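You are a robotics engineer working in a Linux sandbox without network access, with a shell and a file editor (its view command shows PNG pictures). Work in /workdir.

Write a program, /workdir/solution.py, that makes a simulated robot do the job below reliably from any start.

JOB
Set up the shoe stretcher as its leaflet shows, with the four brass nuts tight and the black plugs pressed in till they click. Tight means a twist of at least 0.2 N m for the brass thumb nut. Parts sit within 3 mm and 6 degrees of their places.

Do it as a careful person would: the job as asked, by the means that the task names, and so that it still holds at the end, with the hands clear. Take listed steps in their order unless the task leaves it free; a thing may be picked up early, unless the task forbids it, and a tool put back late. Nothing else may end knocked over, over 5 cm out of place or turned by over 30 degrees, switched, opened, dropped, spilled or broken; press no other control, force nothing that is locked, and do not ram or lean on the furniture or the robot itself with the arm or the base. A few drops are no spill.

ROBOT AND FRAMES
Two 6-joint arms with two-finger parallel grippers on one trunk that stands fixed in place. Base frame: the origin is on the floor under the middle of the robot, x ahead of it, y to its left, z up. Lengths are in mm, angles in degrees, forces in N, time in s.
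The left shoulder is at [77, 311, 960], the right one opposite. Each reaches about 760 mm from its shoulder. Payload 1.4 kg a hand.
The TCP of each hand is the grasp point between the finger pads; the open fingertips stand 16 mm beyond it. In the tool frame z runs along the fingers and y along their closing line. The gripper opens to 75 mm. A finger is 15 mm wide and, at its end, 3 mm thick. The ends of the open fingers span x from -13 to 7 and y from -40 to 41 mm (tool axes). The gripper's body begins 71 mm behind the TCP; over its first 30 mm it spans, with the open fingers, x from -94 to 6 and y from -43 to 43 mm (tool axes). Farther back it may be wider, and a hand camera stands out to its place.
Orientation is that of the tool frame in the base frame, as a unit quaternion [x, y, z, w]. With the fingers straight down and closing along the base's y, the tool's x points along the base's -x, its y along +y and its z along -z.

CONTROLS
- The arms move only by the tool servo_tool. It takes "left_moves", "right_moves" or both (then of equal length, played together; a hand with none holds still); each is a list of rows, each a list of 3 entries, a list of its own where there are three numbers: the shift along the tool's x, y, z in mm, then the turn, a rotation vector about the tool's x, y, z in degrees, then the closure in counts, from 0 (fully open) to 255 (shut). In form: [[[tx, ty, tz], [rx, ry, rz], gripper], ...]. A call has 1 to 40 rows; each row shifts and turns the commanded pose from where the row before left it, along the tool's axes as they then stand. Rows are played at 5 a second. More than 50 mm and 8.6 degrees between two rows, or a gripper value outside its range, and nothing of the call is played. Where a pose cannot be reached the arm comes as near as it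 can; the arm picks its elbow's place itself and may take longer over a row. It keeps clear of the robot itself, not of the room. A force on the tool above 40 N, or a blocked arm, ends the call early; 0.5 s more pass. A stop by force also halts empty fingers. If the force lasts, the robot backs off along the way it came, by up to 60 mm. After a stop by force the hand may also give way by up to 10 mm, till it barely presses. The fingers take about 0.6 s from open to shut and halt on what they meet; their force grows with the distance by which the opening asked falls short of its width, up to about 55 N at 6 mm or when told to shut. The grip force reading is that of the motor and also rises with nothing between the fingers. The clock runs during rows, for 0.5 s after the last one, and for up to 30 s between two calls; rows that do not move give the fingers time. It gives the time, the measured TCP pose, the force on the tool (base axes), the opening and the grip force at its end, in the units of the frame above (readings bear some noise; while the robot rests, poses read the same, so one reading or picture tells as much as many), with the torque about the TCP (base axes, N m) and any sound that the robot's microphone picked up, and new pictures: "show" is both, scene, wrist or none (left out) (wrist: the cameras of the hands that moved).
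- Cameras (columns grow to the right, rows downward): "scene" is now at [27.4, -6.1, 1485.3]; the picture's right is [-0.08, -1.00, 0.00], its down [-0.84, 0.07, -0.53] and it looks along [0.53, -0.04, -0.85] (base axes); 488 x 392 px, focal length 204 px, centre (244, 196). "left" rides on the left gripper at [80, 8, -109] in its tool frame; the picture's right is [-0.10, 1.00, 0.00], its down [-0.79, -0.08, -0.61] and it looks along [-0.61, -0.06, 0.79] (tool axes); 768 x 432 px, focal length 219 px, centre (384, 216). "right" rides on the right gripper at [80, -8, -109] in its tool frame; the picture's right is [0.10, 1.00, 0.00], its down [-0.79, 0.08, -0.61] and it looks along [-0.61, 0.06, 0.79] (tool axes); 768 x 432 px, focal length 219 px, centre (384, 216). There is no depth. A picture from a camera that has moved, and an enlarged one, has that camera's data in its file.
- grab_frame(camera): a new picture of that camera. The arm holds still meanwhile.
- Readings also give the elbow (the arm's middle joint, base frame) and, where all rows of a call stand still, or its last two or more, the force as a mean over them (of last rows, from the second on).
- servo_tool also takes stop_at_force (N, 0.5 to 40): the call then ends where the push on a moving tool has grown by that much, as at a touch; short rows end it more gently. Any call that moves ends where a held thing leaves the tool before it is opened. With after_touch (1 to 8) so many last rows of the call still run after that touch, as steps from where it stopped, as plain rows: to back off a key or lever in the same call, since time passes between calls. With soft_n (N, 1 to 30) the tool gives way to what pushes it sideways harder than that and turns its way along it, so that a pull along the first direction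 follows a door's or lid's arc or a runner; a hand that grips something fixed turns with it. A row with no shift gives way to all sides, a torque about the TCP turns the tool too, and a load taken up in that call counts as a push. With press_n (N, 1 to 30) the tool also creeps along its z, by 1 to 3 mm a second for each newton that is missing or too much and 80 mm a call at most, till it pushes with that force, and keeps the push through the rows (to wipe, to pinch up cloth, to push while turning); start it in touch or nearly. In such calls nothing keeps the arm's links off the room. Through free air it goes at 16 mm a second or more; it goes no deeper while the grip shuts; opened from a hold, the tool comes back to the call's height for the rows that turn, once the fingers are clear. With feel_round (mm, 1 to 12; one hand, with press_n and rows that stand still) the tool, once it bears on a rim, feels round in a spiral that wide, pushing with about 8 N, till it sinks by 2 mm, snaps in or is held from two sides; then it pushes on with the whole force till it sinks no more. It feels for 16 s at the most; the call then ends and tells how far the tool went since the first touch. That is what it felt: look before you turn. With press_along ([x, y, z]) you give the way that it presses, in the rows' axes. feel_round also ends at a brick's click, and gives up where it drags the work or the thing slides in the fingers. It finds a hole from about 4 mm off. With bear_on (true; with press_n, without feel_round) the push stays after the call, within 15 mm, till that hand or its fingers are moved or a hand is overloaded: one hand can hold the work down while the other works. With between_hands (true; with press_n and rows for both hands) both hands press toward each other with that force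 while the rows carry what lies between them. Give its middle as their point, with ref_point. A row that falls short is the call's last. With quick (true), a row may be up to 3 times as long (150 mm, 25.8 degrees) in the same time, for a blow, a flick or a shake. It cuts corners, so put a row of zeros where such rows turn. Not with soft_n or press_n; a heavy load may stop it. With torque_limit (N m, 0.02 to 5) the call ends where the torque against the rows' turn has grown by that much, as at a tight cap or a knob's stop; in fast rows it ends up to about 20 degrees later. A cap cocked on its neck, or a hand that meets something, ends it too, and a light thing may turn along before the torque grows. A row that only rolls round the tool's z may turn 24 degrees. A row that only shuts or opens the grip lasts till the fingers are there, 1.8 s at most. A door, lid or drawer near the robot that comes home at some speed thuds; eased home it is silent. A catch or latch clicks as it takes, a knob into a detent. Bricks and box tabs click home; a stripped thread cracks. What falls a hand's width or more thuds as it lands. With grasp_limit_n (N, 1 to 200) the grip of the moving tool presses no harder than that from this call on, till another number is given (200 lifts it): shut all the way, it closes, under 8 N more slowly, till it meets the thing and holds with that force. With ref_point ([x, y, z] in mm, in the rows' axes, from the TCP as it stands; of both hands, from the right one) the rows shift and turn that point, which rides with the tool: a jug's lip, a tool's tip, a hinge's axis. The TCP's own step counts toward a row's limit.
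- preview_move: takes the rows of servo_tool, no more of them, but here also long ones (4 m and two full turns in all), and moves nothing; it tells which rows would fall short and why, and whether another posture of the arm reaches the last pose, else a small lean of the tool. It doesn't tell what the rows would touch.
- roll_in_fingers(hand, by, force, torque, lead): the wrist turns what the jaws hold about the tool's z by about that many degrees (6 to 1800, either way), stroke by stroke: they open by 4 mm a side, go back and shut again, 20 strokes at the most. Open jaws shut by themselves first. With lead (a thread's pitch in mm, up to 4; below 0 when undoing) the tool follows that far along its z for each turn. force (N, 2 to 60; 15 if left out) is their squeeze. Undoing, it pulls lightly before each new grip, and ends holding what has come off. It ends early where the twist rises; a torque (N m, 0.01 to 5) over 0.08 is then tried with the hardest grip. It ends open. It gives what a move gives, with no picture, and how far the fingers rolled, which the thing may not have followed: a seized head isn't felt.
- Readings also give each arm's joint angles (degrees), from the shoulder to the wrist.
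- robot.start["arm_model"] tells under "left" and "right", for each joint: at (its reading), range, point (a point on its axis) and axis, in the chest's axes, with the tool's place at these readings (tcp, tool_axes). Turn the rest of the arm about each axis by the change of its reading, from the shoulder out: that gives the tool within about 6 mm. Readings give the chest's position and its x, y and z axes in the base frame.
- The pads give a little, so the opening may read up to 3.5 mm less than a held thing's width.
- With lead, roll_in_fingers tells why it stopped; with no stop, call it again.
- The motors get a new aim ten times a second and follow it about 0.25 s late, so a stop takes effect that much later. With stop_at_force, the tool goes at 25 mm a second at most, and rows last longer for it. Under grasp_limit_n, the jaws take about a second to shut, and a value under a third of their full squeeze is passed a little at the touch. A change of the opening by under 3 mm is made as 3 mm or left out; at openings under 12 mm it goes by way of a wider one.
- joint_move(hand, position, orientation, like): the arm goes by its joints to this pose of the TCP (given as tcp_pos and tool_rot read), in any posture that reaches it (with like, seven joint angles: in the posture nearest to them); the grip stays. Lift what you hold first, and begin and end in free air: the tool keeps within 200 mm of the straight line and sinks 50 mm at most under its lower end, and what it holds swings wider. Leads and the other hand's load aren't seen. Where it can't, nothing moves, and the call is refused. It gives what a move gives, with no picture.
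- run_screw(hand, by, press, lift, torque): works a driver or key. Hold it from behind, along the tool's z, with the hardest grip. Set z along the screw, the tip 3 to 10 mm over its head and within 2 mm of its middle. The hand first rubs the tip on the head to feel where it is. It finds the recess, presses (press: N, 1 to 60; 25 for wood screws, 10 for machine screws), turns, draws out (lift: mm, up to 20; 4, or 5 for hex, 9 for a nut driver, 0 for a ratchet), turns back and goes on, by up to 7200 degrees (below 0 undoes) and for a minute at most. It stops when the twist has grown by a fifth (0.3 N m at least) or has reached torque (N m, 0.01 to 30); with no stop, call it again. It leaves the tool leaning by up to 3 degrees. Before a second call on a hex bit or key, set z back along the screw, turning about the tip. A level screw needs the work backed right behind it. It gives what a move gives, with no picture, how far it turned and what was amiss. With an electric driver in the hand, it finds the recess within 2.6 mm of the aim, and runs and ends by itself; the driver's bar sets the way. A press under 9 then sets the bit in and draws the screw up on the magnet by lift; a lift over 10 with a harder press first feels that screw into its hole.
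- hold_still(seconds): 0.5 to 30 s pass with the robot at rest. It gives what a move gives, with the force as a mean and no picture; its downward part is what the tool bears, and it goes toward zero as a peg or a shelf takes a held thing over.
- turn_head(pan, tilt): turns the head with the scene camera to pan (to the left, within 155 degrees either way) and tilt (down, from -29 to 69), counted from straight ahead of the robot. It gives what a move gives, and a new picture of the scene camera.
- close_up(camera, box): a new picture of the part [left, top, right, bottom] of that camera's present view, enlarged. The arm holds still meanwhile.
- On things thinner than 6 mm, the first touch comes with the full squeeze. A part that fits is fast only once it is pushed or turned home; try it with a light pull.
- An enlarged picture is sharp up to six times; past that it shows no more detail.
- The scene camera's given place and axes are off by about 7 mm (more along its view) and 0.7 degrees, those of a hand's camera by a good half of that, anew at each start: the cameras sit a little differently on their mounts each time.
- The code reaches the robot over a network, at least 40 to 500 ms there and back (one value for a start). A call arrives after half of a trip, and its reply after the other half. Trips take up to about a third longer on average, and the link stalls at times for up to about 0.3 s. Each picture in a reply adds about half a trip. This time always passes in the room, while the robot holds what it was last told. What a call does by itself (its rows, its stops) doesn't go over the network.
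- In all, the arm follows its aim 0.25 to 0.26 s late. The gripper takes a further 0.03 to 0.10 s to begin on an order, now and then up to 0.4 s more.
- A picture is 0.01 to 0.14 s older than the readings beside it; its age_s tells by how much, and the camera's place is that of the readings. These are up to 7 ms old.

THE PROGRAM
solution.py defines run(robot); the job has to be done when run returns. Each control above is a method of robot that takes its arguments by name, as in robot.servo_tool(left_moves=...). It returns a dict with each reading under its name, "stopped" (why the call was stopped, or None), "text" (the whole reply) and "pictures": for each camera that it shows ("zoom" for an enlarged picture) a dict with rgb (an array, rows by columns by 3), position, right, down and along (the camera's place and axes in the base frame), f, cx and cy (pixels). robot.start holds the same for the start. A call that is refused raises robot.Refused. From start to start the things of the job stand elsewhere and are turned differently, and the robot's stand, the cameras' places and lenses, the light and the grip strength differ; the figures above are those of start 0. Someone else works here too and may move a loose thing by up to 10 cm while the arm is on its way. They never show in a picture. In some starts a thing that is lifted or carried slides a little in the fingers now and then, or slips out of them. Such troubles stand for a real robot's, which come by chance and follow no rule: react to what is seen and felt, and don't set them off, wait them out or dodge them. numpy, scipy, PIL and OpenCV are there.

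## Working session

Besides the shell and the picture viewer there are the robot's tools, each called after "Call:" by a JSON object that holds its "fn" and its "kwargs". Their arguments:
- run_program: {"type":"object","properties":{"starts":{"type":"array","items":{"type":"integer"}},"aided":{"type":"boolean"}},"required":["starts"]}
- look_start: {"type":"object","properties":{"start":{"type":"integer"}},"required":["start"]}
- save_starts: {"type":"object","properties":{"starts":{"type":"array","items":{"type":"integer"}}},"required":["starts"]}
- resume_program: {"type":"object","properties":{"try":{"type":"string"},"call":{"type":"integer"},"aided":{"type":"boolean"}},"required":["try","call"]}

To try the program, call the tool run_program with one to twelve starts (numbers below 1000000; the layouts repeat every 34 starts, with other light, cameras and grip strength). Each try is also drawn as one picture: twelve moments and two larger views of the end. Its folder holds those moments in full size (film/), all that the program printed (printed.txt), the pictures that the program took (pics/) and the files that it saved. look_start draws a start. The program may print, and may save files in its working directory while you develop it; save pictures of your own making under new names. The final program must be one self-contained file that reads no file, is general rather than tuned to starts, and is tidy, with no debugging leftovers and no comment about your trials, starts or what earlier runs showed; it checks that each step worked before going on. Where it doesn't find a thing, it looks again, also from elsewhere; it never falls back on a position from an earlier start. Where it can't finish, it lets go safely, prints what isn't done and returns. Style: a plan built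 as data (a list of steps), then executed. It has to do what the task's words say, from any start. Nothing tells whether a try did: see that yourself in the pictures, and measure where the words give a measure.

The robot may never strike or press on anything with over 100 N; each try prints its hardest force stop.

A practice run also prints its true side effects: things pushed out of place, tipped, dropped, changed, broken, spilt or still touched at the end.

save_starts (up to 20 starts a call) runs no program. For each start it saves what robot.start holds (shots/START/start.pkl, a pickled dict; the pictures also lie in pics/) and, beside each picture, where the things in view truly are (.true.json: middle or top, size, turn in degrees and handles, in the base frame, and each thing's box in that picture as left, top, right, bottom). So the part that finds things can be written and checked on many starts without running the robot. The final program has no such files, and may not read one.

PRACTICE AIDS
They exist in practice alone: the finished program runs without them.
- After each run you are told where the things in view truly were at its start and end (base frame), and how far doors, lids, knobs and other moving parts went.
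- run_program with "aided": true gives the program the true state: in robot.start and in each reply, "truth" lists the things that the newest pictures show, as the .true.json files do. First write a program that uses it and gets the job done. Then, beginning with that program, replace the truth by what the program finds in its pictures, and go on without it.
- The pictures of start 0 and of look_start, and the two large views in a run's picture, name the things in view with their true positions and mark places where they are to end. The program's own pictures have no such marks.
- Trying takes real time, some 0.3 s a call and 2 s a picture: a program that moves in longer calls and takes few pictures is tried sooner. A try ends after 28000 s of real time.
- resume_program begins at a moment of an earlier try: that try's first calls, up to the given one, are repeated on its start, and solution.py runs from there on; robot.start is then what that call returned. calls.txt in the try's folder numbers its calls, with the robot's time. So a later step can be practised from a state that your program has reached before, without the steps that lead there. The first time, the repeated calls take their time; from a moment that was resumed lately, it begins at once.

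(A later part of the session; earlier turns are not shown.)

```bash
cd /workdir; cat src/d_arm.py src/b_shapes.py
```

```text
# ---------------------------------------------------------------- the arms

SIDES = {"left": -1, "right": 1}
LOWEST = np.array([-148, -88, 29, -88, 2, -118.])
HIGHEST = np.array([173, 118, 165, 88, 178, 118.])
PARKED = np.array([-60, -10, 105, 75, 90, 0.])
UPPER_ARM, FOREARM, ELBOW_OFFSET, WRIST, TCP = 264., 245., 60., 74., (44., 0., 166.4)
STIFFNESS = np.radians([80, 80, 80, 10, 10, 10])
MASSES = ((1, (0, 0, 130), 1.4), (2, (-50, 0, 125), 1.), (3, (0, 0, 50), .45), (4, (0, 0, 30), .4),
          (5, (0, 0, 70), .7))


class Trouble(Exception):
    """Something did not go as planned."""


def links(sign, q):
    """The frames of the six links and of the tool, in the robot's base frame."""
    steps = (shift(60, -300 * sign, 960) @ turn("z", sign * q[..., 0]), shift(x=20) @ turn("y", q[..., 1]),
             shift(z=UPPER_ARM) @ turn("y", q[..., 2]), shift(-ELBOW_OFFSET, 0, FOREARM) @ turn("y", q[..., 3]),
             shift(z=WRIST) @ turn("x", sign * (q[..., 4] - 90)), turn("z", sign * q[..., 5]), shift(*TCP))
    frames = [steps[0]]
    for step in steps[1:]:
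        frames.append(frames[-1] @ step)
    return frames


def angles(sign, tool):
    """The joint angles for a tool pose in the robot's base frame; NaN beyond reach."""
    wrist = (tool @ shift(*np.negative(TCP)))[..., :3, 3] - (60, -300 * sign, 960)
    swing = np.degrees(np.arctan2(wrist[..., 1], wrist[..., 0]))
    local = turn("z", -swing) @ tool
    aside = -np.degrees(np.arcsin(np.clip(local[..., 1, 2], -1, 1)))
    pitch = np.arctan2(local[..., 0, 2], local[..., 2, 2]) % (2 * np.pi)
    out = np.hypot(wrist[..., 0], wrist[..., 1]) - 20 - WRIST * np.sin(pitch)
    up = wrist[..., 2] - WRIST * np.cos(pitch)
    fore = np.hypot(FOREARM, ELBOW_OFFSET)
    cosine = (out ** 2 + up ** 2 - UPPER_ARM ** 2 - fore ** 2) / (2 * UPPER_ARM * fore)
    bend = np.arccos(np.where(np.abs(cosine) <= 1, cosine, np.nan))
    shoulder = np.degrees(np.arctan2(out, up) - np.arctan2(fore * np.sin(bend), UPPER_ARM + fore * np.cos(bend)))
    elbow = np.degrees(bend + np.arctan2(ELBOW_OFFSET, FOREARM))
    roll = heading(turn("x", -aside) @ turn("y", -np.degrees(pitch)) @ local)
    return np.stack([sign * swing, shoulder, elbow, np.degrees(pitch) - shoulder - elbow, 90 + sign * aside,
                     sign * roll], -1)


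def joint_axes(sign, frames):
    return [factor * link[..., :3, k] for link, k, factor in zip(frames, (2, 1, 1, 1, 0, 2), (sign, 1, 1, 1, sign, sign))]


def gravity(sign, q):
    """The torque (N m) of the arm's weight on each joint."""
    frames = links(sign, q)
    axes, torque = joint_axes(sign, frames), np.zeros(q.shape)
    for k, centre, mass in MASSES:
        place = (frames[k] @ np.append(centre, 1))[..., :3]
        for j in range(1, k + 1):
            arm = place - frames[j][..., :3, 3]
            torque[..., j] += mass * 9.81e-3 * (arm[..., 0] * axes[j][..., 1] - arm[..., 1] * axes[j][..., 0])
    return torque


def within(q, margin=3.):
    return ((q > LOWEST + margin) & (q < HIGHEST - margin)).all(-1)


def hand_pose(yaw, tilt):
    """Fingers down and closing across the heading yaw, leaning by tilt so that they point along it."""
    return turn("z", yaw) @ turn("y", 180 - np.asarray(tilt, float))


class Calibration:
    """Where a hand and its camera truly are for given joint readings, learnt from views of the plate.

    The unknowns: each joint's offset, sag under load and play, the camera's mount, and the arm's base.
    The arm is set up so that its offsets leave the hand's home place as read, which ties the base to them."""

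    USUAL = np.r_[0, .2, -.5, 0, 0, 0, 0, .04, .06, .42, .55, 0, -.14, -.06, -.02, -.06, -.13, -.09,
                  0, 0, 0, -.15, 0, 0, 1, 0, -1, 0, -.85, 0]
    DOUBT = spread(.5, .7, .6, 3.5, 1.5, 2.5, .001, .03, .05, .15, .3, .001, *[.04] * 6,
                   3, 3, 3.5, .3, .35, .35, 10, 10, 2.5, .35, .5, 1)
    WOBBLE = spread(.45, .45, .45, .1, .1, .1)

    def __init__(self, sign, base):
        self.sign, self.base = sign, base
        self.mount = frame(np.array([[.0998 * sign, -.7882, -.6073], [.995, .0791 * sign, .0609 * sign],
                                     [0, -.6103, .7922]]), (80, -7.8 * sign, -109.4))
        self.mount = twist(untwist(self.mount))
        self.tie = np.array([(0, -4.9 * sign, 0), (.5, 0, 1), (4.5, 0, 1.6), (4.15, 0, -.7), (0, 2.3 * sign, 0), (0, -.7 * sign, 0)])
        self.values, self.doubt = self.USUAL.copy(), self.DOUBT.copy()
        self.views, self.finger_views = [], []

    def tool(self, q, play, load=None, values=None):
        v = self.values if values is None else values
        load = gravity(self.sign, q) if load is None else load
        true = q + v[..., :6] + v[..., 6:12] * load + v[..., 12:18] * play
        return self.robot(v) @ links(self.sign, true)[6]

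    def robot(self, values=None):
        v, shoulder = self.values if values is None else values, shift(60, -300 * self.sign, 960)
        return self.base @ shoulder @ shift(*np.moveaxis(v[..., :6] @ self.tie, -1, 0)) @ twist(v[..., 24:30]) @ inv(shoulder)

    def frames(self, q):
        true = q + self.values[:6] + self.values[6:12] * gravity(self.sign, q)
        return [self.robot() @ link for link in links(self.sign, true)]

    def camera(self, values=None):
        return self.mount @ twist((self.values if values is None else values)[..., 18:24])

    def joints(self, tool, play=0.):
        v = self.values
        true = angles(self.sign, inv(self.robot()) @ tool)
        return true - v[:6] - v[6:12] * gravity(self.sign, true - v[:6]) - v[12:18] * play

    def varied(self):
        return self.values + np.vstack([np.zeros(30), .01 * np.eye(30)])

    def camera_doubt(self, q, play):
        """The covariance of the camera's pose, in its own frame."""
        cameras = self.tool(q, play, values=self.varied()) @ self.camera(self.varied())
        slope = untwist(inv(cameras[0]) @ cameras[1:]).T / .01
        return slope @ self.doubt @ slope.T + carried(self.WOBBLE, self.mount)

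    def learn(self, q, play, fit):
        """Takes in a fit of the plate."""
        wobble = carried(self.WOBBLE, self.mount @ fit.pose)
        told = np.linalg.inv(np.linalg.inv(fit.told + 1e-6 * np.eye(6)) + wobble)
        self.views.append((q, play.copy(), gravity(self.sign, q), fit.pose, np.linalg.cholesky(told).T))
        self.solve()

    def learn_fingers(self, fit):
        """Takes in a fit of the hand's own fingertips."""
        told = np.linalg.inv(np.linalg.inv(fit.told + 1e-6 * np.eye(6)) + spread(.3, .2, .3, .3, .3, .3))
        self.finger_views.append((fit.pose, np.linalg.cholesky(told).T))
        self.solve()

    def solve(self):
        prior = np.linalg.inv(self.DOUBT)
        for _ in range(3):
            varied, misses = self.varied()[:, None], []
            if self.views:
                q, play, load, pose, root = (np.array(column) for column in zip(*self.views))
                miss = untwist(self.tool(q, play, load, varied) @ self.camera(varied) @ pose)
                misses.append((root @ miss[..., None])[..., 0])
            if self.finger_views:
                pose, root = (np.array(column) for column in zip(*self.finger_views))
                misses.append((root @ untwist(self.camera(varied) @ pose)[..., None])[..., 0])
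            miss = np.concatenate(misses, 1)
            slope = ((miss[1:] - miss[0]) / .01).reshape(30, -1).T
            trust = np.repeat(1 / (1 + (miss[0] ** 2).sum(1) / 30), 6)
            self.doubt = np.linalg.inv(prior + slope.T @ (trust[:, None] * slope))
            self.values = self.values - self.doubt @ (slope.T @ (trust * miss[0].ravel()) + prior @ (self.values - self.USUAL))


def lag(sign, q, way):
    """How far a joint's command must lead it to move it that way against its friction."""
    load = gravity(sign, q)
    return way * (np.array([.28, .6, .8, 1.1, 1., .78]) + (0, .11, 0, .1, .1, 0) * np.abs(load)) - (0, .03, 0, 0, 0, 0) * load


class Arm:
    """One arm: its readings, its commanded pose, moves that allow for its friction, and tool poses that have failed."""

    def __init__(self, link, name):
        self.link, self.name, self.sign = link, name, SIDES[name]
        self.q, self.play, self.grip, self.white = None, np.zeros(6), 0, None
        self.calibration, self.bias, self.misses = Calibration(self.sign, np.eye(4)), np.zeros(3), 0
        self.shunned = []

    def read(self, reply):
        self.measured = frame(Rotation.from_quat(reply[self.name + "_tool_rot"]).as_matrix(), reply[self.name + "_tcp_pos"])
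        coarse = np.delete(np.array(reply[self.name + "_joint angles"], float), 2)
        tools = links(self.sign, coarse + np.vstack([np.zeros(6), .01 * np.eye(6)]))[6]
        scale = 1 / np.array([.1, .1, .1, .035, .035, .035])
        slope = (untwist(inv(tools[0]) @ tools[1:]) * scale).T / .01
        miss = untwist(inv(tools[0]) @ self.measured) * scale
        q = coarse + np.linalg.solve(slope.T @ slope + np.eye(6) / .03 ** 2, slope.T @ miss)
        if self.q is None:
            self.command = self.measured
        else:
            self.play = np.clip(self.play + (q - self.q) / .12, -1, 1)
        self.q, self.gap = q, reply[self.name + "_finger_gap"]
        self.force = np.array(reply.get(self.name + "_mean force", reply[self.name + "_force"]))
        self.torque = np.array(reply[self.name + "_ft_torque"])

    def tool(self):
        return self.calibration.tool(self.q, self.play)

    def camera(self):
        return self.tool() @ self.calibration.camera()

    def shoulder(self):
        return self.calibration.frames(self.q)[0][:3, 3]

    def correct(self, miss):
        """Learns by how much the hand misses its aims at the place where it is."""
        self.misses += 1
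        self.bias = np.clip(self.bias + np.clip(miss, -4, 4) * max(1 / (self.misses + .8), .3), -7, 7)

    def send(self, commands, grip=None, rest=2, **options):
        """Plays commanded joint angles, one row each; the reason if the robot stopped."""
        if not np.isfinite(commands).all():
            raise Trouble("the place is out of reach")
        self.grip = self.grip if grip is None else grip
        poses = list(links(self.sign, np.array(commands))[6]) if len(commands) else []
        rows = []
        for pose in poses:
            step = untwist(inv(self.command) @ pose)
            n = int(max(np.linalg.norm(step[:3]) / 45, np.linalg.norm(step[3:]) / 8)) + 1
            for k in range(n, 0, -1):
                step = untwist(inv(self.command) @ pose) / k
                rows.append([step[:3].tolist(), step[3:].tolist(), self.grip])
                self.command = self.command @ twist(step)
        rows += [[[0, 0, 0], [0, 0, 0], self.grip]] * rest
        for first in range(0, len(rows), 40):
            reply = self.link.call("servo_tool", **{self.name + "_moves": rows[first:first + 40]}, **options)
            if reply["stopped"] or any("out of reach" in key for key in reply):
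                for arm in self.link.arms.values():
                    arm.relax()
                if reply["stopped"] or first + 40 < len(poses):
                    return reply["stopped"] or "the arm fell short"
        return None

    def relax(self):
        """Makes the pose where the hand stands the commanded one."""
        self.command = self.measured
        try:
            self.link.call("joint_move", hand=self.name, position=self.command[:3, 3].tolist(),
                           orientation=Rotation.from_matrix(self.command[:3, :3]).as_quat().tolist())
        except self.link.robot.Refused:
            pass

    def yielding(self, q, point, force, torque=(0, 0, 0)):
        """How far the commands must lead the soft joints for the hand to exert this wrench at a world point."""
        frames, robot = links(self.sign, q), inv(self.calibration.base)
        point, force, torque = at(robot, point), robot[:3, :3] @ force, robot[:3, :3] @ torque
        return np.stack([(axis * (np.cross(point - link[..., :3, 3], force) / 1000 + torque)).sum(-1)
                         for link, axis in zip(frames, joint_axes(self.sign, frames))], -1) / STIFFNESS

    def lead(self, path):
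        """The commands that take the joints along a path of joint angles."""
        where, way, ways = self.q.copy(), np.zeros(6), []
        for q in path:
            moves = np.abs(q - where) > (.04, .04, .05, .1, .1, .2)
            way = np.where(moves, np.sign(q - where), way)
            where = np.where(moves, q, where)
            ways.append(way)
        return path + lag(self.sign, path, np.array(ways))

    def swing_path(self, start, end, step=30.):
        tools = links(self.sign, start + np.linspace(0, 1, 9)[:, None] * (end - start))[6]
        moves = untwist(inv(tools[:-1]) @ tools[1:])
        length = np.maximum(np.linalg.norm(moves[:, :3], axis=1), 5 * np.linalg.norm(moves[:, 3:], axis=1)).sum()
        return start + np.linspace(0, 1, int(length / step) + 2)[1:, None] * (end - start)

    def line_path(self, start, end, step):
        move = untwist(inv(start) @ end)
        n = int(max(np.linalg.norm(move[:3]), 3 * np.linalg.norm(move[3:])) / step) + 1
        poses = start @ twist(np.linspace(0, 1, n + 1)[:, None] * move)
        path = self.calibration.joints(poses)
        return self.calibration.joints(poses[1:], np.clip(self.play + (path[1:] - path[0]) / .12, -1, 1))

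    def swing(self, q, **options):
        return self.send(self.lead(self.swing_path(self.q, q)), **options)

    def line(self, end, step=8., **options):
        return self.send(self.lead(self.line_path(self.tool(), end, step)), **options)

    def set_grip(self, gap, **options):
        return self.send([], int(round(np.clip(255 * (1 - gap / 75), 0, 255))), **{"rest": 4} | options)

    def look(self, points=None):
        """A picture of the hand's camera, enlarged to the given world points."""
        if points is None:
            return View(self.link.call("grab_frame", camera=self.name)["pictures"][self.name], self.white)
        return self.link.zoom(self.name, at(inv(self.camera()), points), self.white)


class Link:
    """The robot, with every reply passed on to the arms."""

    def __init__(self, robot):
        self.robot, self.heard = robot, []
        self.lenses = {name: View(picture, np.ones(3)) for name, picture in robot.start["pictures"].items()}
        self.arms = {name: Arm(self, name) for name in SIDES}
        for arm in self.arms.values():
            arm.read(robot.start)

    def call(self, control, **arguments):
        reply = getattr(self.robot, control)(**arguments)
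        self.heard += [reply["heard"]] if "heard" in reply else []
        if "left_tcp_pos" in reply:
            for arm in self.arms.values():
                arm.read(reply)
        return reply

    def zoom(self, camera, points, white):
        """A picture enlarged to points given in the camera's frame."""
        lens = self.lenses[camera]
        pixels = np.clip(lens.pixels(points), 0, lens.size)
        half = lens.size * np.clip((np.ptp(pixels, axis=0) / lens.size).max(), 1 / 6, 1) / 2
        middle = np.clip((pixels.min(0) + pixels.max(0)) / 2, half, lens.size - half)
        corners = [int(round(v)) for v in (*(middle - half), *(middle + half))]
        return View(self.call("close_up", camera=camera, box=corners)["pictures"]["zoom"], white)

    def overview(self, points):
        """One large picture of the head's camera, joined from enlargements, that shows the points (base frame)."""
        picture = self.call("grab_frame", camera="scene")["pictures"]["scene"]
        lens, zoom = View(picture), 5
        pixels = np.clip(lens.pixels(at(inv(lens.given), points)), 0, lens.size)
        tile = lens.size // zoom
        count = np.minimum(np.ceil(np.ptp(pixels, axis=0) / (tile - 1)), zoom).astype(int)
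        size = count * (tile - 1) + 1
        corner = np.clip((pixels.min(0) + pixels.max(0) - size) / 2, 0, lens.size - size).astype(int)
        whole = dict(picture, rgb=np.zeros((*(size[::-1] * zoom), 3), np.uint8), f=lens.f * zoom,
                     cx=(picture["cx"] - corner[0]) * zoom, cy=(picture["cy"] - corner[1]) * zoom)
        for place in np.ndindex(*count):
            first = corner + place * (tile - 1)
            part = self.call("close_up", camera="scene", box=[*first.tolist(), *(first + tile).tolist()])["pictures"]["zoom"]
            k = whole["f"] / part["f"]
            move = [[k, 0, whole["cx"] - .5 - k * (part["cx"] - .5)], [0, k, whole["cy"] - .5 - k * (part["cy"] - .5)]]
            same = picture["rgb"][first[1]:first[1] + tile[1], first[0]:first[0] + tile[0]]
            cv2.warpAffine(cv2.convertScaleAbs(part["rgb"], alpha=same.mean() / part["rgb"].mean()), np.array(move),
                           whole["rgb"].shape[1::-1], whole["rgb"], cv2.INTER_LINEAR, cv2.BORDER_TRANSPARENT)
        return whole


# ---------------------------------------------------------------- the kit
# The world frame is the base plate's: origin in the middle of its top, x away from the robot.
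# A wooden or metal part has its origin at the foot of its rear hole and x toward its toe.

TABLE = -17.
PIN_HOLE, PLUG_HOLE = 4.45, 3.35
STRETCHER = 66.
HEEL_POST, INSTEP_POST, POST_TOP = -108., -8., 62.
DOWEL_TOP, PIN_TOP = 38.6, 16.6
INNER_PIN, OUTER_PIN = (-3., 39.), (-3., 95.)


def block(stuff, outline, height, slopes, rounding, holes, side=1):
    """A prism whose top falls off from given x on and whose upper edge is rounded."""
    def top(x):
        return height - sum(slope * np.maximum(0, x - start) for start, slope in slopes) + 0 * x

    rim = np.array(outline, float)
    ahead = unit(np.roll(rim, -1, 0) - rim)
    behind = np.roll(ahead, 1, 0)
    out = (ahead + behind)[:, ::-1] * (-1, 1) / (1 + (ahead * behind).sum(1))[:, None]
    out /= np.maximum(1, np.linalg.norm(out, axis=1, keepdims=True) / 1.5)
    layers = [np.c_[rim, 0 * rim[:, 0]]]
    for inset, drop in ((0, 1), (.3, .3), (1, 0)) if rounding[0] > 1 else ((0, 1), (1, 0)):
        ring = rim - inset * rounding[0] * out
        layers.append(np.c_[ring, top(ring[:, 0]) - drop * rounding[1]])
    return Shape([Solid(np.vstack(layers) * (1, side, 1), stuff)], [(x, side * y, r) for x, y, r in holes], top)


def bevelled(shape, start, slope):
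    """A block with its top cut off by a plane that falls from x = start on."""
    def top(x):
        return shape.top(x) - slope * np.maximum(0, x - start)

    points = shape.points
    over = points[:, 2] - shape.top(start) + slope * (points[:, 0] - start)
    above, below = over > 0, over <= 0
    part = over[above, None] / (over[above, None] - over[below])
    cut = points[above, None] + part[..., None] * (points[below] - points[above, None])
    return Shape([Solid(np.vstack([points[below], cut.reshape(-1, 3)]), shape.solids[0].stuff)], shape.holes, top)


def mirrored(half):
    return half + [(x, -y) for x, y in half[::-1] if y]


def outer_toe(side):
    outline = [(-17.3, 2), (-14.2, 11.8), (.1, 14.2), (21, 17.5), (35.5, 18.8), (50.2, 18.4), (66.5, 16),
               (78.2, 12.9), (89.9, 8.7), (100.5, 3.7), (110.8, -2.3), (123.1, -12), (129.4, -22),
               (128.6, -26.8), (101.2, -27.4), (74.4, -26.8), (59.8, -25.3), (47.1, -23.3), (19.4, -18.4),
               (-.8, -13.8), (-13.3, -7.6)]
    holes = [(0, 0, PIN_HOLE), (95, -11, PIN_HOLE), (59.3, 0, PLUG_HOLE)]
    return block("wood", outline, 26, [(70, .08), (104, .12)], (4.6, 3.1), holes, side)


def inner_toe(side):
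    outline = [(-17.2, 1), (-14.5, 6.8), (-1.1, 12.1), (19.1, 17), (46.2, 21.3), (62.7, 23.6), (75.9, 24.2),
               (100, 24.5), (123.1, 24), (135.2, 22.7), (136.2, 7.7), (128.2, -3), (117, -9.4), (106, -13.7),
               (92.6, -15.9), (79.8, -17), (69, -17.2), (54.5, -17.3), (37.8, -16.5), (9.3, -12.9), (-14.6, -9)]
    holes = [(0, 0, PIN_HOLE), (101, 5, PIN_HOLE), (67.2, .7, PLUG_HOLE)]
    return block("wood", outline, 26, [(76, .09), (92, .1)], (3.7, 2.8), holes, side)


HEEL = mirrored([(-26.1, 0), (-25.1, 9.6), (-22.3, 17), (-17.1, 22.8), (-9.4, 26.3), (0, 28.2), (11, 29),
                 (28.6, 28.9), (42.7, 28.3), (45.5, 16), (46, 0)])
INSTEP = mirrored([(-18.3, 0), (-17.5, 11.5), (-14.3, 20.9), (-8.8, 26.8), (-1.5, 29.2), (12, 28.9), (21.8, 28.1),
                   (34.9, 24.3), (42.1, 18.1), (45.6, 8.4), (46.1, 0)])
HEEL_HOLES = [(0, 0, PIN_HOLE), (24, 0, PIN_HOLE)]
INSTEP_HOLES = [(0, 0, PIN_HOLE), (22, 0, PIN_HOLE)]

SHAPES = {
    "heel riser": block("blue", HEEL, 12, [], (.5, .5), HEEL_HOLES),
    "heel block": block("wood", HEEL, 34, [], (7.7, 6.8), HEEL_HOLES),
    "instep block": bevelled(block("brown", INSTEP, 20, [], (8, 5.5), INSTEP_HOLES), 14.9, .29),
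    "wedge": block("grey", mirrored([(-12.1, 13.6), (31.1, 6.6)]), 26, [], (.6, .7), INSTEP_HOLES),
    "plug stand": block("grey", mirrored([(-17.3, 12), (-16.1, 14.8), (-13.3, 16), (63.3, 16), (66.1, 14.8), (67.3, 12)]),
                       17, [], (.6, .7), [(0, 0, 3.6), (50, 0, 3.6)]),
    "left inner toe": inner_toe(1),
    "right inner toe": inner_toe(-1),
    "left outer toe": outer_toe(1),
    "right outer toe": outer_toe(-1),
    # The plug's origin is under its head, the nut's in its lower face.
    "plug": Shape([Solid(lathe([(9.08, 0), (9.08, 7.8), (7.15, 11.25), (3.3, 12.75), (.5, 13)]), "black", 1.5),
                   Solid(lathe([(3, 0), (3, -8), (1.9, -9.1)], n=12), "black", 1.5)]),
    "nut": Shape([Solid(lathe([(13.5, 4.4), (13.5, 13.3), (12.8, 14)]), "brass", 1.5),
                  Solid(lathe([(8.2, 0), (8.2, 4.9)]), "brass", 1.5)], [(0, 0, 4.25)], lambda x: 14 + 0 * x),
}

NEEDED = [kind for kind in SHAPES if kind != "plug stand"]

PINS = [(x, side * y, top) for side in (1, -1) for x, y, top in (
    (HEEL_POST, STRETCHER, POST_TOP), (HEEL_POST + 24, STRETCHER, DOWEL_TOP),
    (INSTEP_POST, STRETCHER, POST_TOP), (INSTEP_POST + 22, STRETCHER, DOWEL_TOP),
    (*INNER_PIN, PIN_TOP), (98, 44, PIN_TOP), (*OUTER_PIN, PIN_TOP), (92, 84, PIN_TOP))]


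def base_plate():
    slab = [lathe([(15, TABLE), (15, -.7), (14.3, 0)], x, y, 16) for x in (-135, 135) for y in (-110, 110)]
    tips = [lathe([(4, top - 15)] * (top == POST_TOP) + [(3.9, top - 1.55), (3.1, top)], x, y, 16)
            for x, y, top in PINS]
    return Shape([Solid(np.vstack(slab), "red", 4)] + [Solid(tip, "steel") for tip in tips])


PLATE = base_plate()
FITTINGS = Shape([Solid(lathe([(4, 0), (4, top)], x, y, 8)) for x, y, top in PINS]
                 + [Solid(box((-58, -26), (y - 6, y + 6), (0, 12))) for y in (STRETCHER, -STRETCHER)]
                 + [Solid(lathe([(6, 0), (6, 4)], x, 0, 8)) for x in (-135, 135)])


def finger(side, gap):
    """The tip, the root and the rear wing of a finger, from sections (z, x from, x to, inside, outside)."""
    pieces = ([(16, -2.8, 5, .5, 2.2), (14.8, -4.9, 6, .1, 2.8), (4, -14.4, 6, 0, 5.3), (-13, -29.8, 5.9, .8, 7.9)],
              [(-13, -29.8, 5.9, .8, 7.9), (-33, -49, 6, 1.8, 16), (-55, -70, 6, 3, 24), (-66, -70, 6, 3, 24)],
              [(-42, -66, -50, 2, 19), (-52, -94, -50, 3, 24), (-66, -94, -50, 3, 24)])
    return [np.vstack([box((a, b), side * (gap / 2 + np.array([inside, outside])), (z,))
                       for z, a, b, inside, outside in piece]) for piece in pieces]


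PALM = box((-94, 6.5), (-42, 42), (-56, -86))


def hand_shape(gap):
    return Shape([Solid(piece) for side in (1, -1) for piece in finger(side, gap)] + [Solid(PALM)])


def fingers_shape(gap):
    return Shape([Solid(piece, "black") for side in (1, -1) for piece in finger(side, gap)[:2]])
```

```bash
cd /workdir; cat src/a_geometry.py src/c_vision.py src/e_search.py
```

```text
from collections import namedtuple
from itertools import product

import cv2
import numpy as np
from scipy import ndimage, stats
from scipy.spatial import ConvexHull
from scipy.spatial.transform import Rotation

# ---------------------------------------------------------------- geometry
# Poses are 4 x 4 matrices (or stacks of them); mm and degrees throughout.

DOWN = np.array([0, 0, -1.])


def unit(v):
    return v / np.maximum(np.linalg.norm(v, axis=-1, keepdims=True), 1e-12)


def ramp(x, zero, one):
    return np.clip((x - zero) / (one - zero), 0, 1)


def wrap(angle):
    return (angle + 180) % 360 - 180


def shift(x=0., y=0., z=0.):
    pose = np.zeros(np.broadcast(x, y, z).shape + (4, 4)) + np.eye(4)
    pose[..., 0, 3], pose[..., 1, 3], pose[..., 2, 3] = x, y, z
    return pose


def turn(axis, angle):
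    i, j = {"x": (1, 2), "y": (2, 0), "z": (0, 1)}[axis]
    c, s = np.cos(np.radians(angle)), np.sin(np.radians(angle))
    pose = np.zeros(np.shape(angle) + (4, 4)) + np.eye(4)
    pose[..., i, i], pose[..., i, j], pose[..., j, i], pose[..., j, j] = c, -s, s, c
    return pose


def frame(axes, origin):
    pose = np.zeros(np.shape(axes)[:-2] + (4, 4)) + np.eye(4)
    pose[..., :3, :3], pose[..., :3, 3] = axes, origin
    return pose


def inv(pose):
    axes = np.swapaxes(pose[..., :3, :3], -1, -2)
    return frame(axes, -(axes @ pose[..., :3, 3:])[..., 0])


def at(pose, points):
    return np.asarray(points, float) @ np.swapaxes(pose[..., :3, :3], -1, -2) + (
        pose[:3, 3] if pose.ndim == 2 else pose[..., None, :3, 3])


def twist(six):
    """The pose with this shift and rotation vector."""
    six = np.asarray(six, float)
    axes = Rotation.from_rotvec(six[..., 3:].reshape(-1, 3), degrees=True).as_matrix()
    return frame(axes.reshape(six.shape[:-1] + (3, 3)), six[..., :3])


def untwist(pose):
    vector = Rotation.from_matrix(pose[..., :3, :3].reshape(-1, 3, 3)).as_rotvec(degrees=True)
    return np.concatenate([pose[..., :3, 3], vector.reshape(pose.shape[:-2] + (3,))], -1)


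def spread(*deviations):
    return np.diag(np.square(np.array(deviations, float)))


def carried(covariance, pose):
    """The covariance of a small twist of a frame, as felt by a frame at pose in it."""
    axes, (x, y, z) = pose[:3, :3].T, np.radians(pose[:3, 3])
    lever = np.array([[0, z, -y], [-z, 0, x], [y, -x, 0]])
    carry = np.block([[axes, axes @ lever], [np.zeros((3, 3)), axes]])
    return carry @ covariance @ carry.T


def heading(pose):
    return np.degrees(np.arctan2(pose[..., 1, 0], pose[..., 0, 0]))


def lean(pose):
    return np.degrees(np.arccos(np.clip(pose[..., 2, 2], -1, 1)))


def circle(radius, z, x=0., y=0., n=24):
    a = np.arange(n) * 2 * np.pi / n
    return np.c_[x + radius * np.cos(a), y + radius * np.sin(a), np.full(n, float(z))]


def lathe(profile, x=0., y=0., n=24):
    return np.vstack([circle(radius, z, x, y, n) for radius, z in profile])


def box(xs, ys, zs):
    return np.array([(x, y, z) for x in xs for y in ys for z in zs], float)


def ball(radius, centre, n=30):
    z, around = np.linspace(-1, 1, n), np.arange(n) * 2.4
    return centre + radius * np.c_[np.sqrt(1 - z * z) * np.cos(around), np.sqrt(1 - z * z) * np.sin(around), z]


class Solid:
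    """A convex piece, with points sampled along its edges."""

    def __init__(self, points, stuff=None, step=2.):
        hull = ConvexHull(points)
        self.stuff, self.points = stuff, hull.points[hull.vertices]
        self.planes = hull.equations[np.unique(hull.equations.round(4), axis=0, return_index=True)[1]]
        self.centre = (self.points.min(0) + self.points.max(0)) / 2
        self.radius = np.linalg.norm(self.points - self.centre, axis=1).max()
        face, k = np.nonzero(hull.neighbors > np.arange(len(hull.neighbors))[:, None])
        one, two = hull.equations[face, :3], hull.equations[hull.neighbors[face, k], :3]
        a, b = (hull.points[hull.simplices[face, (k + i) % 3]] for i in (1, 2))
        length = np.linalg.norm(b - a, axis=1)
        count = np.ceil(length / step).astype(int) * ((one * two).sum(1) < 1 - 1e-7)
        edge = np.repeat(np.arange(len(a)), count)
        part = (np.arange(len(edge)) - np.repeat(np.cumsum(count) - count, count) + .5) / count[edge]
        self.samples = a[edge] + part[:, None] * (b - a)[edge]
        self.along, self.length = unit(b - a)[edge], length[edge] / count[edge]
        self.one, self.two = one[edge], two[edge]

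    def outline(self, eye):
        """Points, directions, outward directions and lengths of the outline as seen from eye."""
        ray = eye - self.samples
        k = ((self.one * ray).sum(1) > 0) != ((self.two * ray).sum(1) > 0)
        return self.samples[k], self.along[k], (self.one + self.two)[k], self.length[k]

    def chord(self, point, direction):
        """How far a line through a point runs within the piece."""
        rate = self.planes[:, :3] @ direction + 1e-9
        t = -(self.planes @ np.append(point, 1)) / rate
        return t[rate > 0].min() - t[rate < 0].max()

    def hides(self, eye, points, grow):
        ray = points - eye
        t = np.clip(((self.centre - eye) * ray).sum(1) / (ray * ray).sum(1), 0, 1)
        near = np.linalg.norm(eye + t[:, None] * ray - self.centre, axis=1) < self.radius + grow
        if near.any():
            rate = ray[near] @ self.planes[:, :3].T
            rate[np.abs(rate) < 1e-9] = 1e-9
            t = (grow - self.planes[:, :3] @ eye - self.planes[:, 3]) / rate
            near[near] = np.where(rate < 0, t, 0).max(1) < np.minimum(np.where(rate > 0, t, 1).min(1), 1)
        return near


class Shape:
    """Convex pieces, and holes (x, y, radius) in a top face of height top(x); the wide ones go right through."""

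    def __init__(self, solids, holes=(), top=None):
        self.solids, self.holes = solids, np.array(holes, float).reshape(-1, 3)
        self.points = np.vstack([solid.points for solid in solids])
        self.centre = (self.points.min(0) + self.points.max(0)) / 2
        self.radius = np.linalg.norm(self.points - self.centre, axis=1).max()
        self.top, self.mouths = top, []
        for x, y, radius in holes:
            for up in (1, 0) if radius > 4 else (1,):
                rim, out = circle(radius, 0, x, y, 16), circle(1, 0, n=16)
                rim[:, 2] = up * top(rim[:, 0])
                out[:, 2] = up * top(rim[:, 0] + out[:, 0]) - rim[:, 2]
                along = unit(np.roll(rim, -1, 0) - np.roll(rim, 1, 0))
                self.mouths.append((2 * up - 1, (rim, along, out, np.full(16, radius * np.pi / 8))))

    def rims(self, eye):
        """Points, directions, outward directions and lengths of each hole's rim that faces eye."""
        return [rim for facing, rim in self.mouths if facing * unit(eye - rim[0][0])[2] > .25]


# ---------------------------------------------------------------- vision


class View:
    """A picture with its lens, white-balanced."""

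    def __init__(self, picture, white=None):
        raw = np.asarray(picture["rgb"])
        self.f, self.centre = picture["f"], np.array([picture["cx"], picture["cy"]]) - .5
        self.size = np.array(raw.shape[1::-1])
        self.white = white_of(raw) if white is None else white
        self.rgb = cv2.GaussianBlur(raw.astype(np.float32), (0, 0), .7) / np.float32(self.white)
        u, _, v = np.linalg.svd(np.array([picture["right"], picture["down"], picture["along"]]).T)
        self.given = frame(u @ v, picture["position"])

    def pixels(self, points):
        return self.f * points[..., :2] / np.maximum(points[..., 2:], 1e-3) + self.centre

    def shows(self, points, margin=4):
        pixels = self.pixels(points)
        return (points[..., 2] > 10) & (pixels > margin).all(-1) & (pixels < self.size - 1 - margin).all(-1)

    def sample(self, pixels):
        pixels = pixels.astype(np.float32)
        return cv2.remap(self.rgb, pixels[..., 0], pixels[..., 1], cv2.INTER_LINEAR, borderMode=cv2.BORDER_REPLICATE)


def white_of(rgb):
    colours = cv2.blur(rgb, (3, 3))[::3, ::3].reshape(-1, 3).astype(float)
    colours = colours[colours.max(1) < 250]
    colours = colours[colours.min(1) >= np.percentile(colours.min(1), 85)]
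    return np.median(colours / colours.mean(1, keepdims=True), 0)


def tones(rgb):
    """Hue and saturation."""
    total = rgb.sum(-1) + 12
    a, b = (rgb[..., 0] - rgb[..., 1]) / total, (rgb[..., 1] - rgb[..., 2]) / total
    return np.degrees(np.arctan2(b, a)), np.hypot(a, b)


# Bands of hue with soft ends, and the saturations from which each begins to count and counts in full.
HUES = {"red": [(-45, -25, 12, 22, .04, .11)], "wood": [(24, 36, 62, 70, .04, .10)],
        "brown": [(4, 12, 34, 46, .03, .08)], "blue": [(-165, -150, -105, -90, .06, .16)],
        "brass": [(45, 60, 95, 110, .15, .25), (72, 82, 102, 115, .06, .11)]}


def likeness(stuff, rgb):
    hue, saturation = tones(rgb)
    if stuff in HUES:
        return np.max([np.minimum(ramp(hue, a, b), ramp(hue, d, c)) * ramp(saturation, pale, full)
                       for a, b, c, d, pale, full in HUES[stuff]], 0)
    if stuff == "steel":
        return ramp(saturation, .17, .06)
    return -1.6 * np.log(rgb.max(-1) + 8)


def find_edges(view, stuff, pixels, normals, reach):
    """How far along its normal each point has an edge with stuff on the inner side, and how clearly."""
    w = 3
    steps = np.arange(-reach - w, reach + w + 1.)
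    rgb = view.sample(pixels[:, None] + steps[:, None] * normals[:, None])
    change = np.linalg.norm(rgb[:, w + 1:1 - w] - rgb[:, w - 1:-w - 1], axis=-1)
    contrast = change / (rgb[:, w:-w].mean(-1) + 30)
    if stuff == "grey":
        clear = ramp(contrast, 0, .3)
    elif stuff == "brass":
        clear = 1.2 * np.sqrt(contrast)
    else:
        sums = np.cumsum(np.pad(likeness(stuff, rgb), ((0, 0), (1, 0))), 1)
        k = np.arange(w, len(steps) - w)
        clear = np.minimum((sums[:, k] - sums[:, k - w] - sums[:, k + w + 1] + sums[:, k + 1]) / w, 1)
    steps, rows = steps[w:-w], np.arange(len(pixels))
    k = (clear * (1 - .4 * (steps / reach) ** 2)).argmax(1)
    strength = ramp(clear[rows, k], .2, .6)
    k = np.clip((change * (np.abs(steps - steps[k][:, None]) <= 1)).argmax(1), 1, len(steps) - 2)
    a, b, c = change[rows, k - 1], change[rows, k], change[rows, k + 1]
    return steps[k] + np.clip(.5 * (a - c) / np.minimum(a - 2 * b + c, -1e-3), -.6, .6), strength


def visible_edges(view, shape, pose, cover):
    """The shape's outline and hole rims that the view should show, by stuff; cover: (shape, pose) in the way."""
    eye = inv(pose)[:3, 3]
    groups = [(solid.stuff, solid.outline(eye)) for solid in shape.solids]
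    groups += [("hole", rim) for rim in shape.rims(eye)]
    stuffs = np.concatenate([np.full(len(group[0]), stuff, "U5") for stuff, group in groups])
    owner = np.concatenate([np.full(len(group[0]), i) for i, (_, group) in enumerate(groups)])
    points, along, out, length = (np.concatenate(column) for column in zip(*(group for _, group in groups)))
    keep = view.shows(at(pose, points))
    keep &= (stuffs != "steel") | (out[:, 2] > -.5)
    for i, solid in enumerate(shape.solids if len(shape.solids) > 1 else ()):
        test = keep & (owner != i) & (stuffs != "hole")
        keep[test] = ~solid.hides(eye, points[test], .4)
        if solid.stuff == "black":
            keep[test & keep] = ~solid.hides(eye, eye + 2 * (points[test & keep] - eye), .4)
    for other, other_pose in cover:
        into = inv(other_pose) @ pose
        for solid in other.solids:
            keep[keep] = ~solid.hides(at(into, eye), at(into, points[keep]), 1.)
    return stuffs[keep], points[keep], along[keep], out[keep], length[keep]


class Fit:
    """A pose of a shape in a camera: what the picture tells of it, and how much of the outline bears it out."""

    def __init__(self, pose, told=np.zeros((6, 6)), share=0., length=0., holes=0.):
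        self.pose, self.told, self.share, self.length, self.holes = pose, told, share, length, holes


def track(view, shape, guess, doubt, cover=(), widths=(6, 3, 1.5, 1)):
    """Fits the shape's pose in the camera to the picture's edges, searching within widths (mm) in turn."""
    pose, prior, fit = guess, np.linalg.inv(doubt), Fit(guess)
    for width in widths:
        stuffs, points, along, out, length = visible_edges(view, shape, pose, cover)
        if len(points) < 6:
            return Fit(pose)
        seen = at(pose, points)
        normals = np.cross(seen, along @ pose[:3, :3].T)
        normals = unit(normals[:, :2] * np.sign((normals * (out @ pose[:3, :3].T)).sum(1))[:, None])
        pixels, scale = view.pixels(seen), view.f / seen[:, 2]
        strength = np.zeros(len(points))
        for stuff in np.unique(stuffs):
            k = stuffs == stuff
            reach = min(width, 4 if stuff == "hole" else 8 if stuff == "steel" else width) * np.median(scale[k])
            cue = "brass" if shape is SHAPES["nut"] else stuff
            offset, strength[k] = find_edges(view, cue, pixels[k], normals[k], int(np.clip(reach, 2, 60)))
            pixels[k] += offset[:, None] * normals[k]
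        strength *= (stuffs != "steel") | (width <= 8)
        length = length * np.linalg.norm(np.cross(unit(seen), along @ pose[:3, :3].T), axis=1)
        noise = np.hypot(.35, scale * max(.2, width / 5))
        weight = strength * length / np.where(stuffs == "red", 12, np.where(np.isin(stuffs, ("hole", "steel")), 3, 6))
        for _ in range(4):
            seen = at(pose, points)
            miss = ((pixels - view.pixels(seen)) * normals).sum(1)
            pull = np.c_[normals, -(normals * seen[:, :2]).sum(1) / seen[:, 2]] * view.f / seen[:, 2:] @ pose[:3, :3]
            slope = np.c_[pull, np.radians(np.cross(points, pull))]
            trust = weight / noise ** 2 / (1 + (miss / noise / 2) ** 2) ** 2
            told = slope.T @ (trust[:, None] * slope)
            pose = pose @ twist(np.linalg.solve(told + prior, slope.T @ (trust * miss) - prior @ untwist(inv(guess) @ pose)))
        agree = length * (strength > .3) * (np.abs(miss) < .6 + np.where(stuffs == "brass", .9, .5) * scale)
        rims = np.isin(stuffs, ("hole", "steel"))
        share = agree.sum() / length.sum()
        fit = Fit(pose, told, share, agree.sum(), agree[rims].sum() / length[rims].sum() if rims.any() else share)
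    return fit


# ---------------------------------------------------------------- finding the parts

RESTING = {kind: shift(-shape.centre[0], -shape.centre[1]) for kind, shape in SHAPES.items()}
RESTING["plug"] = shift(z=9) @ turn("y", -90) @ shift(z=-4)
STOCK = {kind: 1 if "toe" in kind else 4 if kind in ("plug", "nut") else 2 for kind in SHAPES}
CELL, SURE = 2., 1.32


def resting(kind, x, y, yaw):
    """The pose of a loose part with its middle at x, y; a plug lies with its stem along yaw."""
    return shift(x, y, TABLE) @ turn("z", yaw) @ RESTING[kind]


def spot(kind, pose):
    """The x, y and yaw of a loose part."""
    flat = pose @ inv(RESTING[kind])
    return flat[0, 3], flat[1, 3], heading(flat)


def rise(kind, pose):
    """How far over the table a loose part lies."""
    return (pose @ inv(RESTING[kind]))[2, 3] - TABLE


def tipped(angle):
    """The pose of a plug that leans on its dome, in the frame of one that lies flat at that place."""
    pose = turn("y", -90 - angle) @ shift(z=-4)
    return inv(RESTING["plug"]) @ shift(z=-at(pose, SHAPES["plug"].points)[:, 2].min()) @ pose


DOWNS = ball(1, 0, 1200)
NEARBY = np.argsort(-DOWNS @ DOWNS.T)[:, :24]


def leaning(kind, downs):
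    """The poses of a part with these directions of its own pointing down, over the origin and touching z = 0."""
    axes = unit(np.cross(downs, DOWN) + (1e-6, 0, 0)) * np.degrees(np.arccos(downs @ DOWN))[:, None]
    poses = twist(np.c_[0 * downs, axes]) @ shift(*-SHAPES[kind].centre)
    return shift(z=-at(poses, SHAPES[kind].points)[..., 2].min(-1)) @ poses


class Lies:
    """What becomes of a part that is let go with each of DOWNS, in its own frame, pointing down.

    Its middle sinks by drop, and it may end so many quarter turns from lying properly. Tips are its wrong ways of lying."""

    def __init__(self, kind):
        shape = SHAPES[kind]
        grid = box(*np.linspace(shape.points.min(0), shape.points.max(0), 24).T)
        inside = np.any([(np.c_[grid, np.ones(len(grid))] @ solid.planes.T).max(1) < 0 for solid in shape.solids], 0)
        height = (DOWNS @ (shape.points - grid[inside].mean(0)).T).max(1)
        ends = NEARBY[np.arange(len(DOWNS)), height[NEARBY].argmin(1)]
        for _ in range(6):
            ends = ends[ends]
        upright = np.abs(DOWNS @ DOWN) if kind in ("heel riser", "wedge") else DOWNS @ DOWN
        turns = np.round(np.arccos(upright) / (np.pi / 2)) * (kind != "plug")
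        self.drop, self.turns = height - height[ends], np.maximum(turns[ends], turns[ends][NEARBY].mean(1))
        downs = []
        for end in sorted(set(ends[turns[ends] > 0]), key=lambda end: -(ends == end).sum()):
            down = DOWNS[end] if kind != "nut" else np.array([np.hypot(*DOWNS[end, :2]), 0, DOWNS[end, 2]])
            if all(down @ other < .96 for other in downs):
                downs.append(down)
        self.tips = list(inv(RESTING[kind]) @ leaning(kind, np.array(downs))) if downs else []


LIES = {kind: Lies(kind) for kind in SHAPES}


def disc(radius):
    n = 2 * int(round(radius / CELL)) + 1
    return cv2.getStructuringElement(cv2.MORPH_ELLIPSE, (n, n))


def polygon(shape, corners):
    mask = np.zeros(shape, np.uint8)
    hull = cv2.convexHull(np.round(16 * corners[:, 1::-1]).astype(np.int32))
    return cv2.fillConvexPoly(mask, hull, 1, shift=4)


class Plan:
    """A view redrawn on a level plane of the world; rows run along x and columns along y."""

    def __init__(self, view, camera, low, high, z, cover=()):
        self.low, self.z, self.eye = np.array(low, float), z, camera[:3, 3]
        x, y = np.meshgrid(*(np.arange(a, b, CELL) for a, b in zip(low, high)), indexing="ij")
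        self.points = np.stack([x, y, z + 0 * x], -1)
        seen = at(inv(camera), self.points.reshape(-1, 3)).reshape(self.points.shape)
        self.rgb, self.valid = view.sample(view.pixels(seen)), view.shows(seen, 1)
        for shape, pose in cover:
            for solid in shape.solids:
                self.valid[self.valid] = ~solid.hides(inv(pose)[:3, 3], at(inv(pose), seen[self.valid]), 1.)
        self.colourless = ramp(tones(self.rgb)[1], .11, .05)

    def cells(self, points):
        """Where world points appear in the plan."""
        ray = points - self.eye
        return (self.eye[:2] + ray[..., :2] * (self.z - self.eye[2]) / np.minimum(ray[..., 2:], -1) - self.low) / CELL

    def contrast(self, brightness):
        """How much lighter each cell is than its wider surroundings, as a logarithm."""
        light = np.where(self.valid, np.log(brightness + 8), 0).astype(np.float32)
        ground = cv2.morphologyEx(cv2.medianBlur(light, 3), cv2.MORPH_CLOSE, np.ones((31, 31), np.uint8))
        return light - cv2.blur(cv2.morphologyEx(ground, cv2.MORPH_OPEN, np.ones((21, 21), np.uint8)), (9, 9))

    def likeness(self, stuff):
        if stuff == "black":
            on_colour = 1 - cv2.blur(self.colourless, (21, 21))
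            return ramp(self.contrast(self.rgb.max(-1)) - .45 * on_colour, -.5, -1.) * self.colourless
        if stuff == "grey":
            return ramp(np.abs(self.contrast(self.rgb.min(-1))), .06, .2) * self.colourless
        return likeness(stuff, self.rgb)

    def pits(self):
        light = np.log(self.rgb.sum(-1) + 24)
        return ramp(cv2.morphologyEx(light, cv2.MORPH_BLACKHAT, disc(8)), .25, .8) * self.valid


def spins_freely(kind, tip):
    return kind == "nut" and abs(tip[2, 2]) > .9


def suggest(view, camera, kind, tip, low, high, cover):
    """Rough flat poses with their middles between low and high where the view looks like this part, tipped so."""
    shape = SHAPES[kind]
    stuff, reach = shape.solids[0].stuff, shape.radius + 30
    top = TABLE + (9 if kind == "plug" else at(RESTING[kind] @ tip, shape.points)[:, 2].max())
    plan = Plan(view, camera, np.subtract(low, reach), np.add(high, reach), top, cover)
    like, pits = plan.likeness(stuff) * plan.valid, plan.pits().astype(np.float32)
    like = np.where(plan.valid, like, .3).astype(np.float32)
    if stuff == "grey" and tip[2, 2] > .9:
        seeds = cv2.dilate(np.uint8((pits > .5) & (cv2.blur(plan.colourless, (11, 11)) > .8)),
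                           disc(5.5 + np.abs(shape.holes[:, 0] - shape.centre[0]).max()))
    else:
        seeds = cv2.morphologyEx(np.uint8(like > .5), cv2.MORPH_OPEN, disc(4))
        if stuff == "black":
            seeds &= 1 - cv2.dilate(cv2.erode(seeds, disc(22)), disc(26))
        seeds = cv2.dilate(seeds, disc(6))
    half, found = int(reach / CELL), []
    seeds[:half], seeds[-half:], seeds[:, :half], seeds[:, -half:] = 0, 0, 0, 0
    for rows, columns in ndimage.find_objects(ndimage.label(seeds)[0]):
        around = slice(rows.start - half, rows.stop + half), slice(columns.start - half, columns.stop + half)
        middle = plan.points[rows, columns].mean((0, 1))
        yaws = np.arange(0, 360, 360 if spins_freely(kind, tip) else 5 if "toe" in kind else 10)
        scores = []
        for yaw in yaws:
            pose = resting(kind, *middle[:2], yaw) @ tip
            rims = shape.rims(at(inv(pose), plan.eye))
            origin, size = plan.cells(middle) - half, (2 * half + 1,) * 2
            pieces = [polygon(size, plan.cells(at(pose, solid.points)) - origin) for solid in shape.solids]
            body = np.max(pieces, 0)
            holes = sum((polygon(size, plan.cells(at(pose, rim[0] - rim[2])) - origin) for rim in rims), 0 * body)
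            ring = cv2.dilate(body, disc(6)) - cv2.dilate(body, disc(2))
            weights = (body > holes) / body.sum() - .7 * ring / ring.sum()
            score = cv2.matchTemplate(like[around], weights.astype(np.float32), cv2.TM_CCORR)
            if rims:
                weights = holes / holes.sum() - 3 * (body > cv2.dilate(holes, disc(2))) / body.sum()
                score += (.9 if stuff == "grey" else .3) * cv2.matchTemplate(pits[around], weights.astype(np.float32), cv2.TM_CCORR)
            scores.append(score * seeds[rows, columns])
        scores = np.array(scores)
        peaks = scores == ndimage.maximum_filter(scores, (7, 9, 9), mode=("wrap", "nearest", "nearest"))
        peaks = np.argwhere(peaks & (scores > max(.5, scores.max() - .3)))
        for k, i, j in sorted(peaks, key=lambda peak: -scores[tuple(peak)])[:8]:
            found.append((scores[k, i, j], resting(kind, *plan.points[rows, columns][i, j, :2], yaws[k])))
    return found


def settle(view, camera, kind, flat, cover, widths=(5, 3, 1.5, 1), tip=np.eye(4)):
    """Fits a part that rests on the table, or raised on other things; gives its flat pose in the world and the fit."""
    raised = rise(kind, flat) > 1
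    if kind == "plug":
        up, slant = 1.5 if raised else .5, .4
    else:
        up, slant = (4, 10) if raised else (1, 3) if lean(tip) > 1 else (.5, .4)
    doubt = carried(spread(5, 5, up, slant, slant, .01 if spins_freely(kind, tip) else 10), RESTING[kind] @ tip)
    fit = track(view, SHAPES[kind], inv(camera) @ flat @ tip, doubt, cover, widths)
    flat = camera @ fit.pose @ inv(tip)
    return flat if raised else resting(kind, *spot(kind, flat)), fit


class Part:
    """A part of the kit. Tip is how it leans from lying flat; a plug is ambiguous until its two ends are told apart."""

    def __init__(self, kind, pose, tip=np.eye(4), merit=1.):
        self.kind, self.pose, self.tip, self.merit = kind, pose, tip, merit
        self.fitted, self.ambiguous = False, kind == "plug"

    @property
    def shape(self):
        return SHAPES[self.kind]

    def middle(self):
        return at(self.pose, self.shape.centre)

    def tumbled(self):
        return self.kind != "plug" and lean(self.tip) > 1

    def echoes(self, other, eye):
        """Whether the two could be one and the same thing to a camera at eye."""
        aside = np.linalg.norm(np.cross(unit(self.middle() - eye), other.middle() - eye))
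        return self.shape.solids[0].stuff == other.shape.solids[0].stuff and aside < min(.6 * self.shape.radius, 15)

    def overlaps(self, other):
        return any((solid.planes @ np.append(at(inv(a.pose), b.middle()), 1)).max() < 5
                   for a, b in ((self, other), (other, self)) for solid in a.shape.solids)


def ways_to_lie(kinds, upset=()):
    """Each kind flat on the table, and those that may have fallen in any way and on other things too: kind, tip and rises."""
    return [*((kind, np.eye(4), (0, 9, 17, 29, 43) if kind in upset else (0,)) for kind in kinds),
            *((kind, tip, (0, 17)) for kind in kinds if kind in upset for tip in LIES[kind].tips)]


def find_parts(view, camera, ways, low, high, cover=(), known=(), supported=None):
    """The parts that the view shows lying in these ways, besides the known ones; the surest first."""
    def new(part, others):
        return not any(part.overlaps(other) or part.echoes(other, camera[:3, 3]) for other in others)

    found, kept = [], []
    for kind, tip, rises in ways:
        for (score, flat), height in product(suggest(view, camera, kind, tip, low, high, cover), rises):
            ray = camera[:3, 3] - at(flat @ tip, SHAPES[kind].centre)
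            flat = shift(*ray * height / ray[2]) @ flat
            if new(Part(kind, flat @ tip), known):
                widths = (9, 6, 4, 3, 1.5, 1) if height or lean(tip) > 1 else (5, 3, 1.5, 1)
                flat, fit = settle(view, camera, kind, flat, cover, widths, tip)
                unusual = .12 * (height > 0) + .1 * (lean(tip) > 1)
                found.append(Part(kind, flat @ tip, tip, fit.share + .5 * fit.holes + .5 * min(score, 1) - unusual))
    for part in sorted(filter(supported, found), key=lambda part: -part.merit):
        if new(part, [*known, *kept]):
            kept.append(part)
    return kept


def find_plate(view, height=757.):
    """The pose of the base plate in the head's camera, or None."""
    plan = Plan(view, view.given, (150, -500), (850, 500), height)
    red = cv2.morphologyEx(np.uint8(plan.valid * plan.likeness("red") > .5), cv2.MORPH_OPEN, disc(10))
    labels, count = ndimage.label(red)
    if not count:
        return None
    cells = plan.points[labels == np.bincount(labels.ravel())[1:].argmax() + 1][:, :2]
    (x, y), _, angle = cv2.minAreaRect(cells.astype(np.float32))
    guess = inv(view.given) @ shift(x, y, height) @ turn("z", (angle + 45) % 90 - 45)
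    fit = track(view, PLATE, guess, spread(15, 15, 15, .7, .7, 3), (), (14, 9, 6, 3, 1.5, 1))
    return fit.pose if fit.share > .5 else None
```

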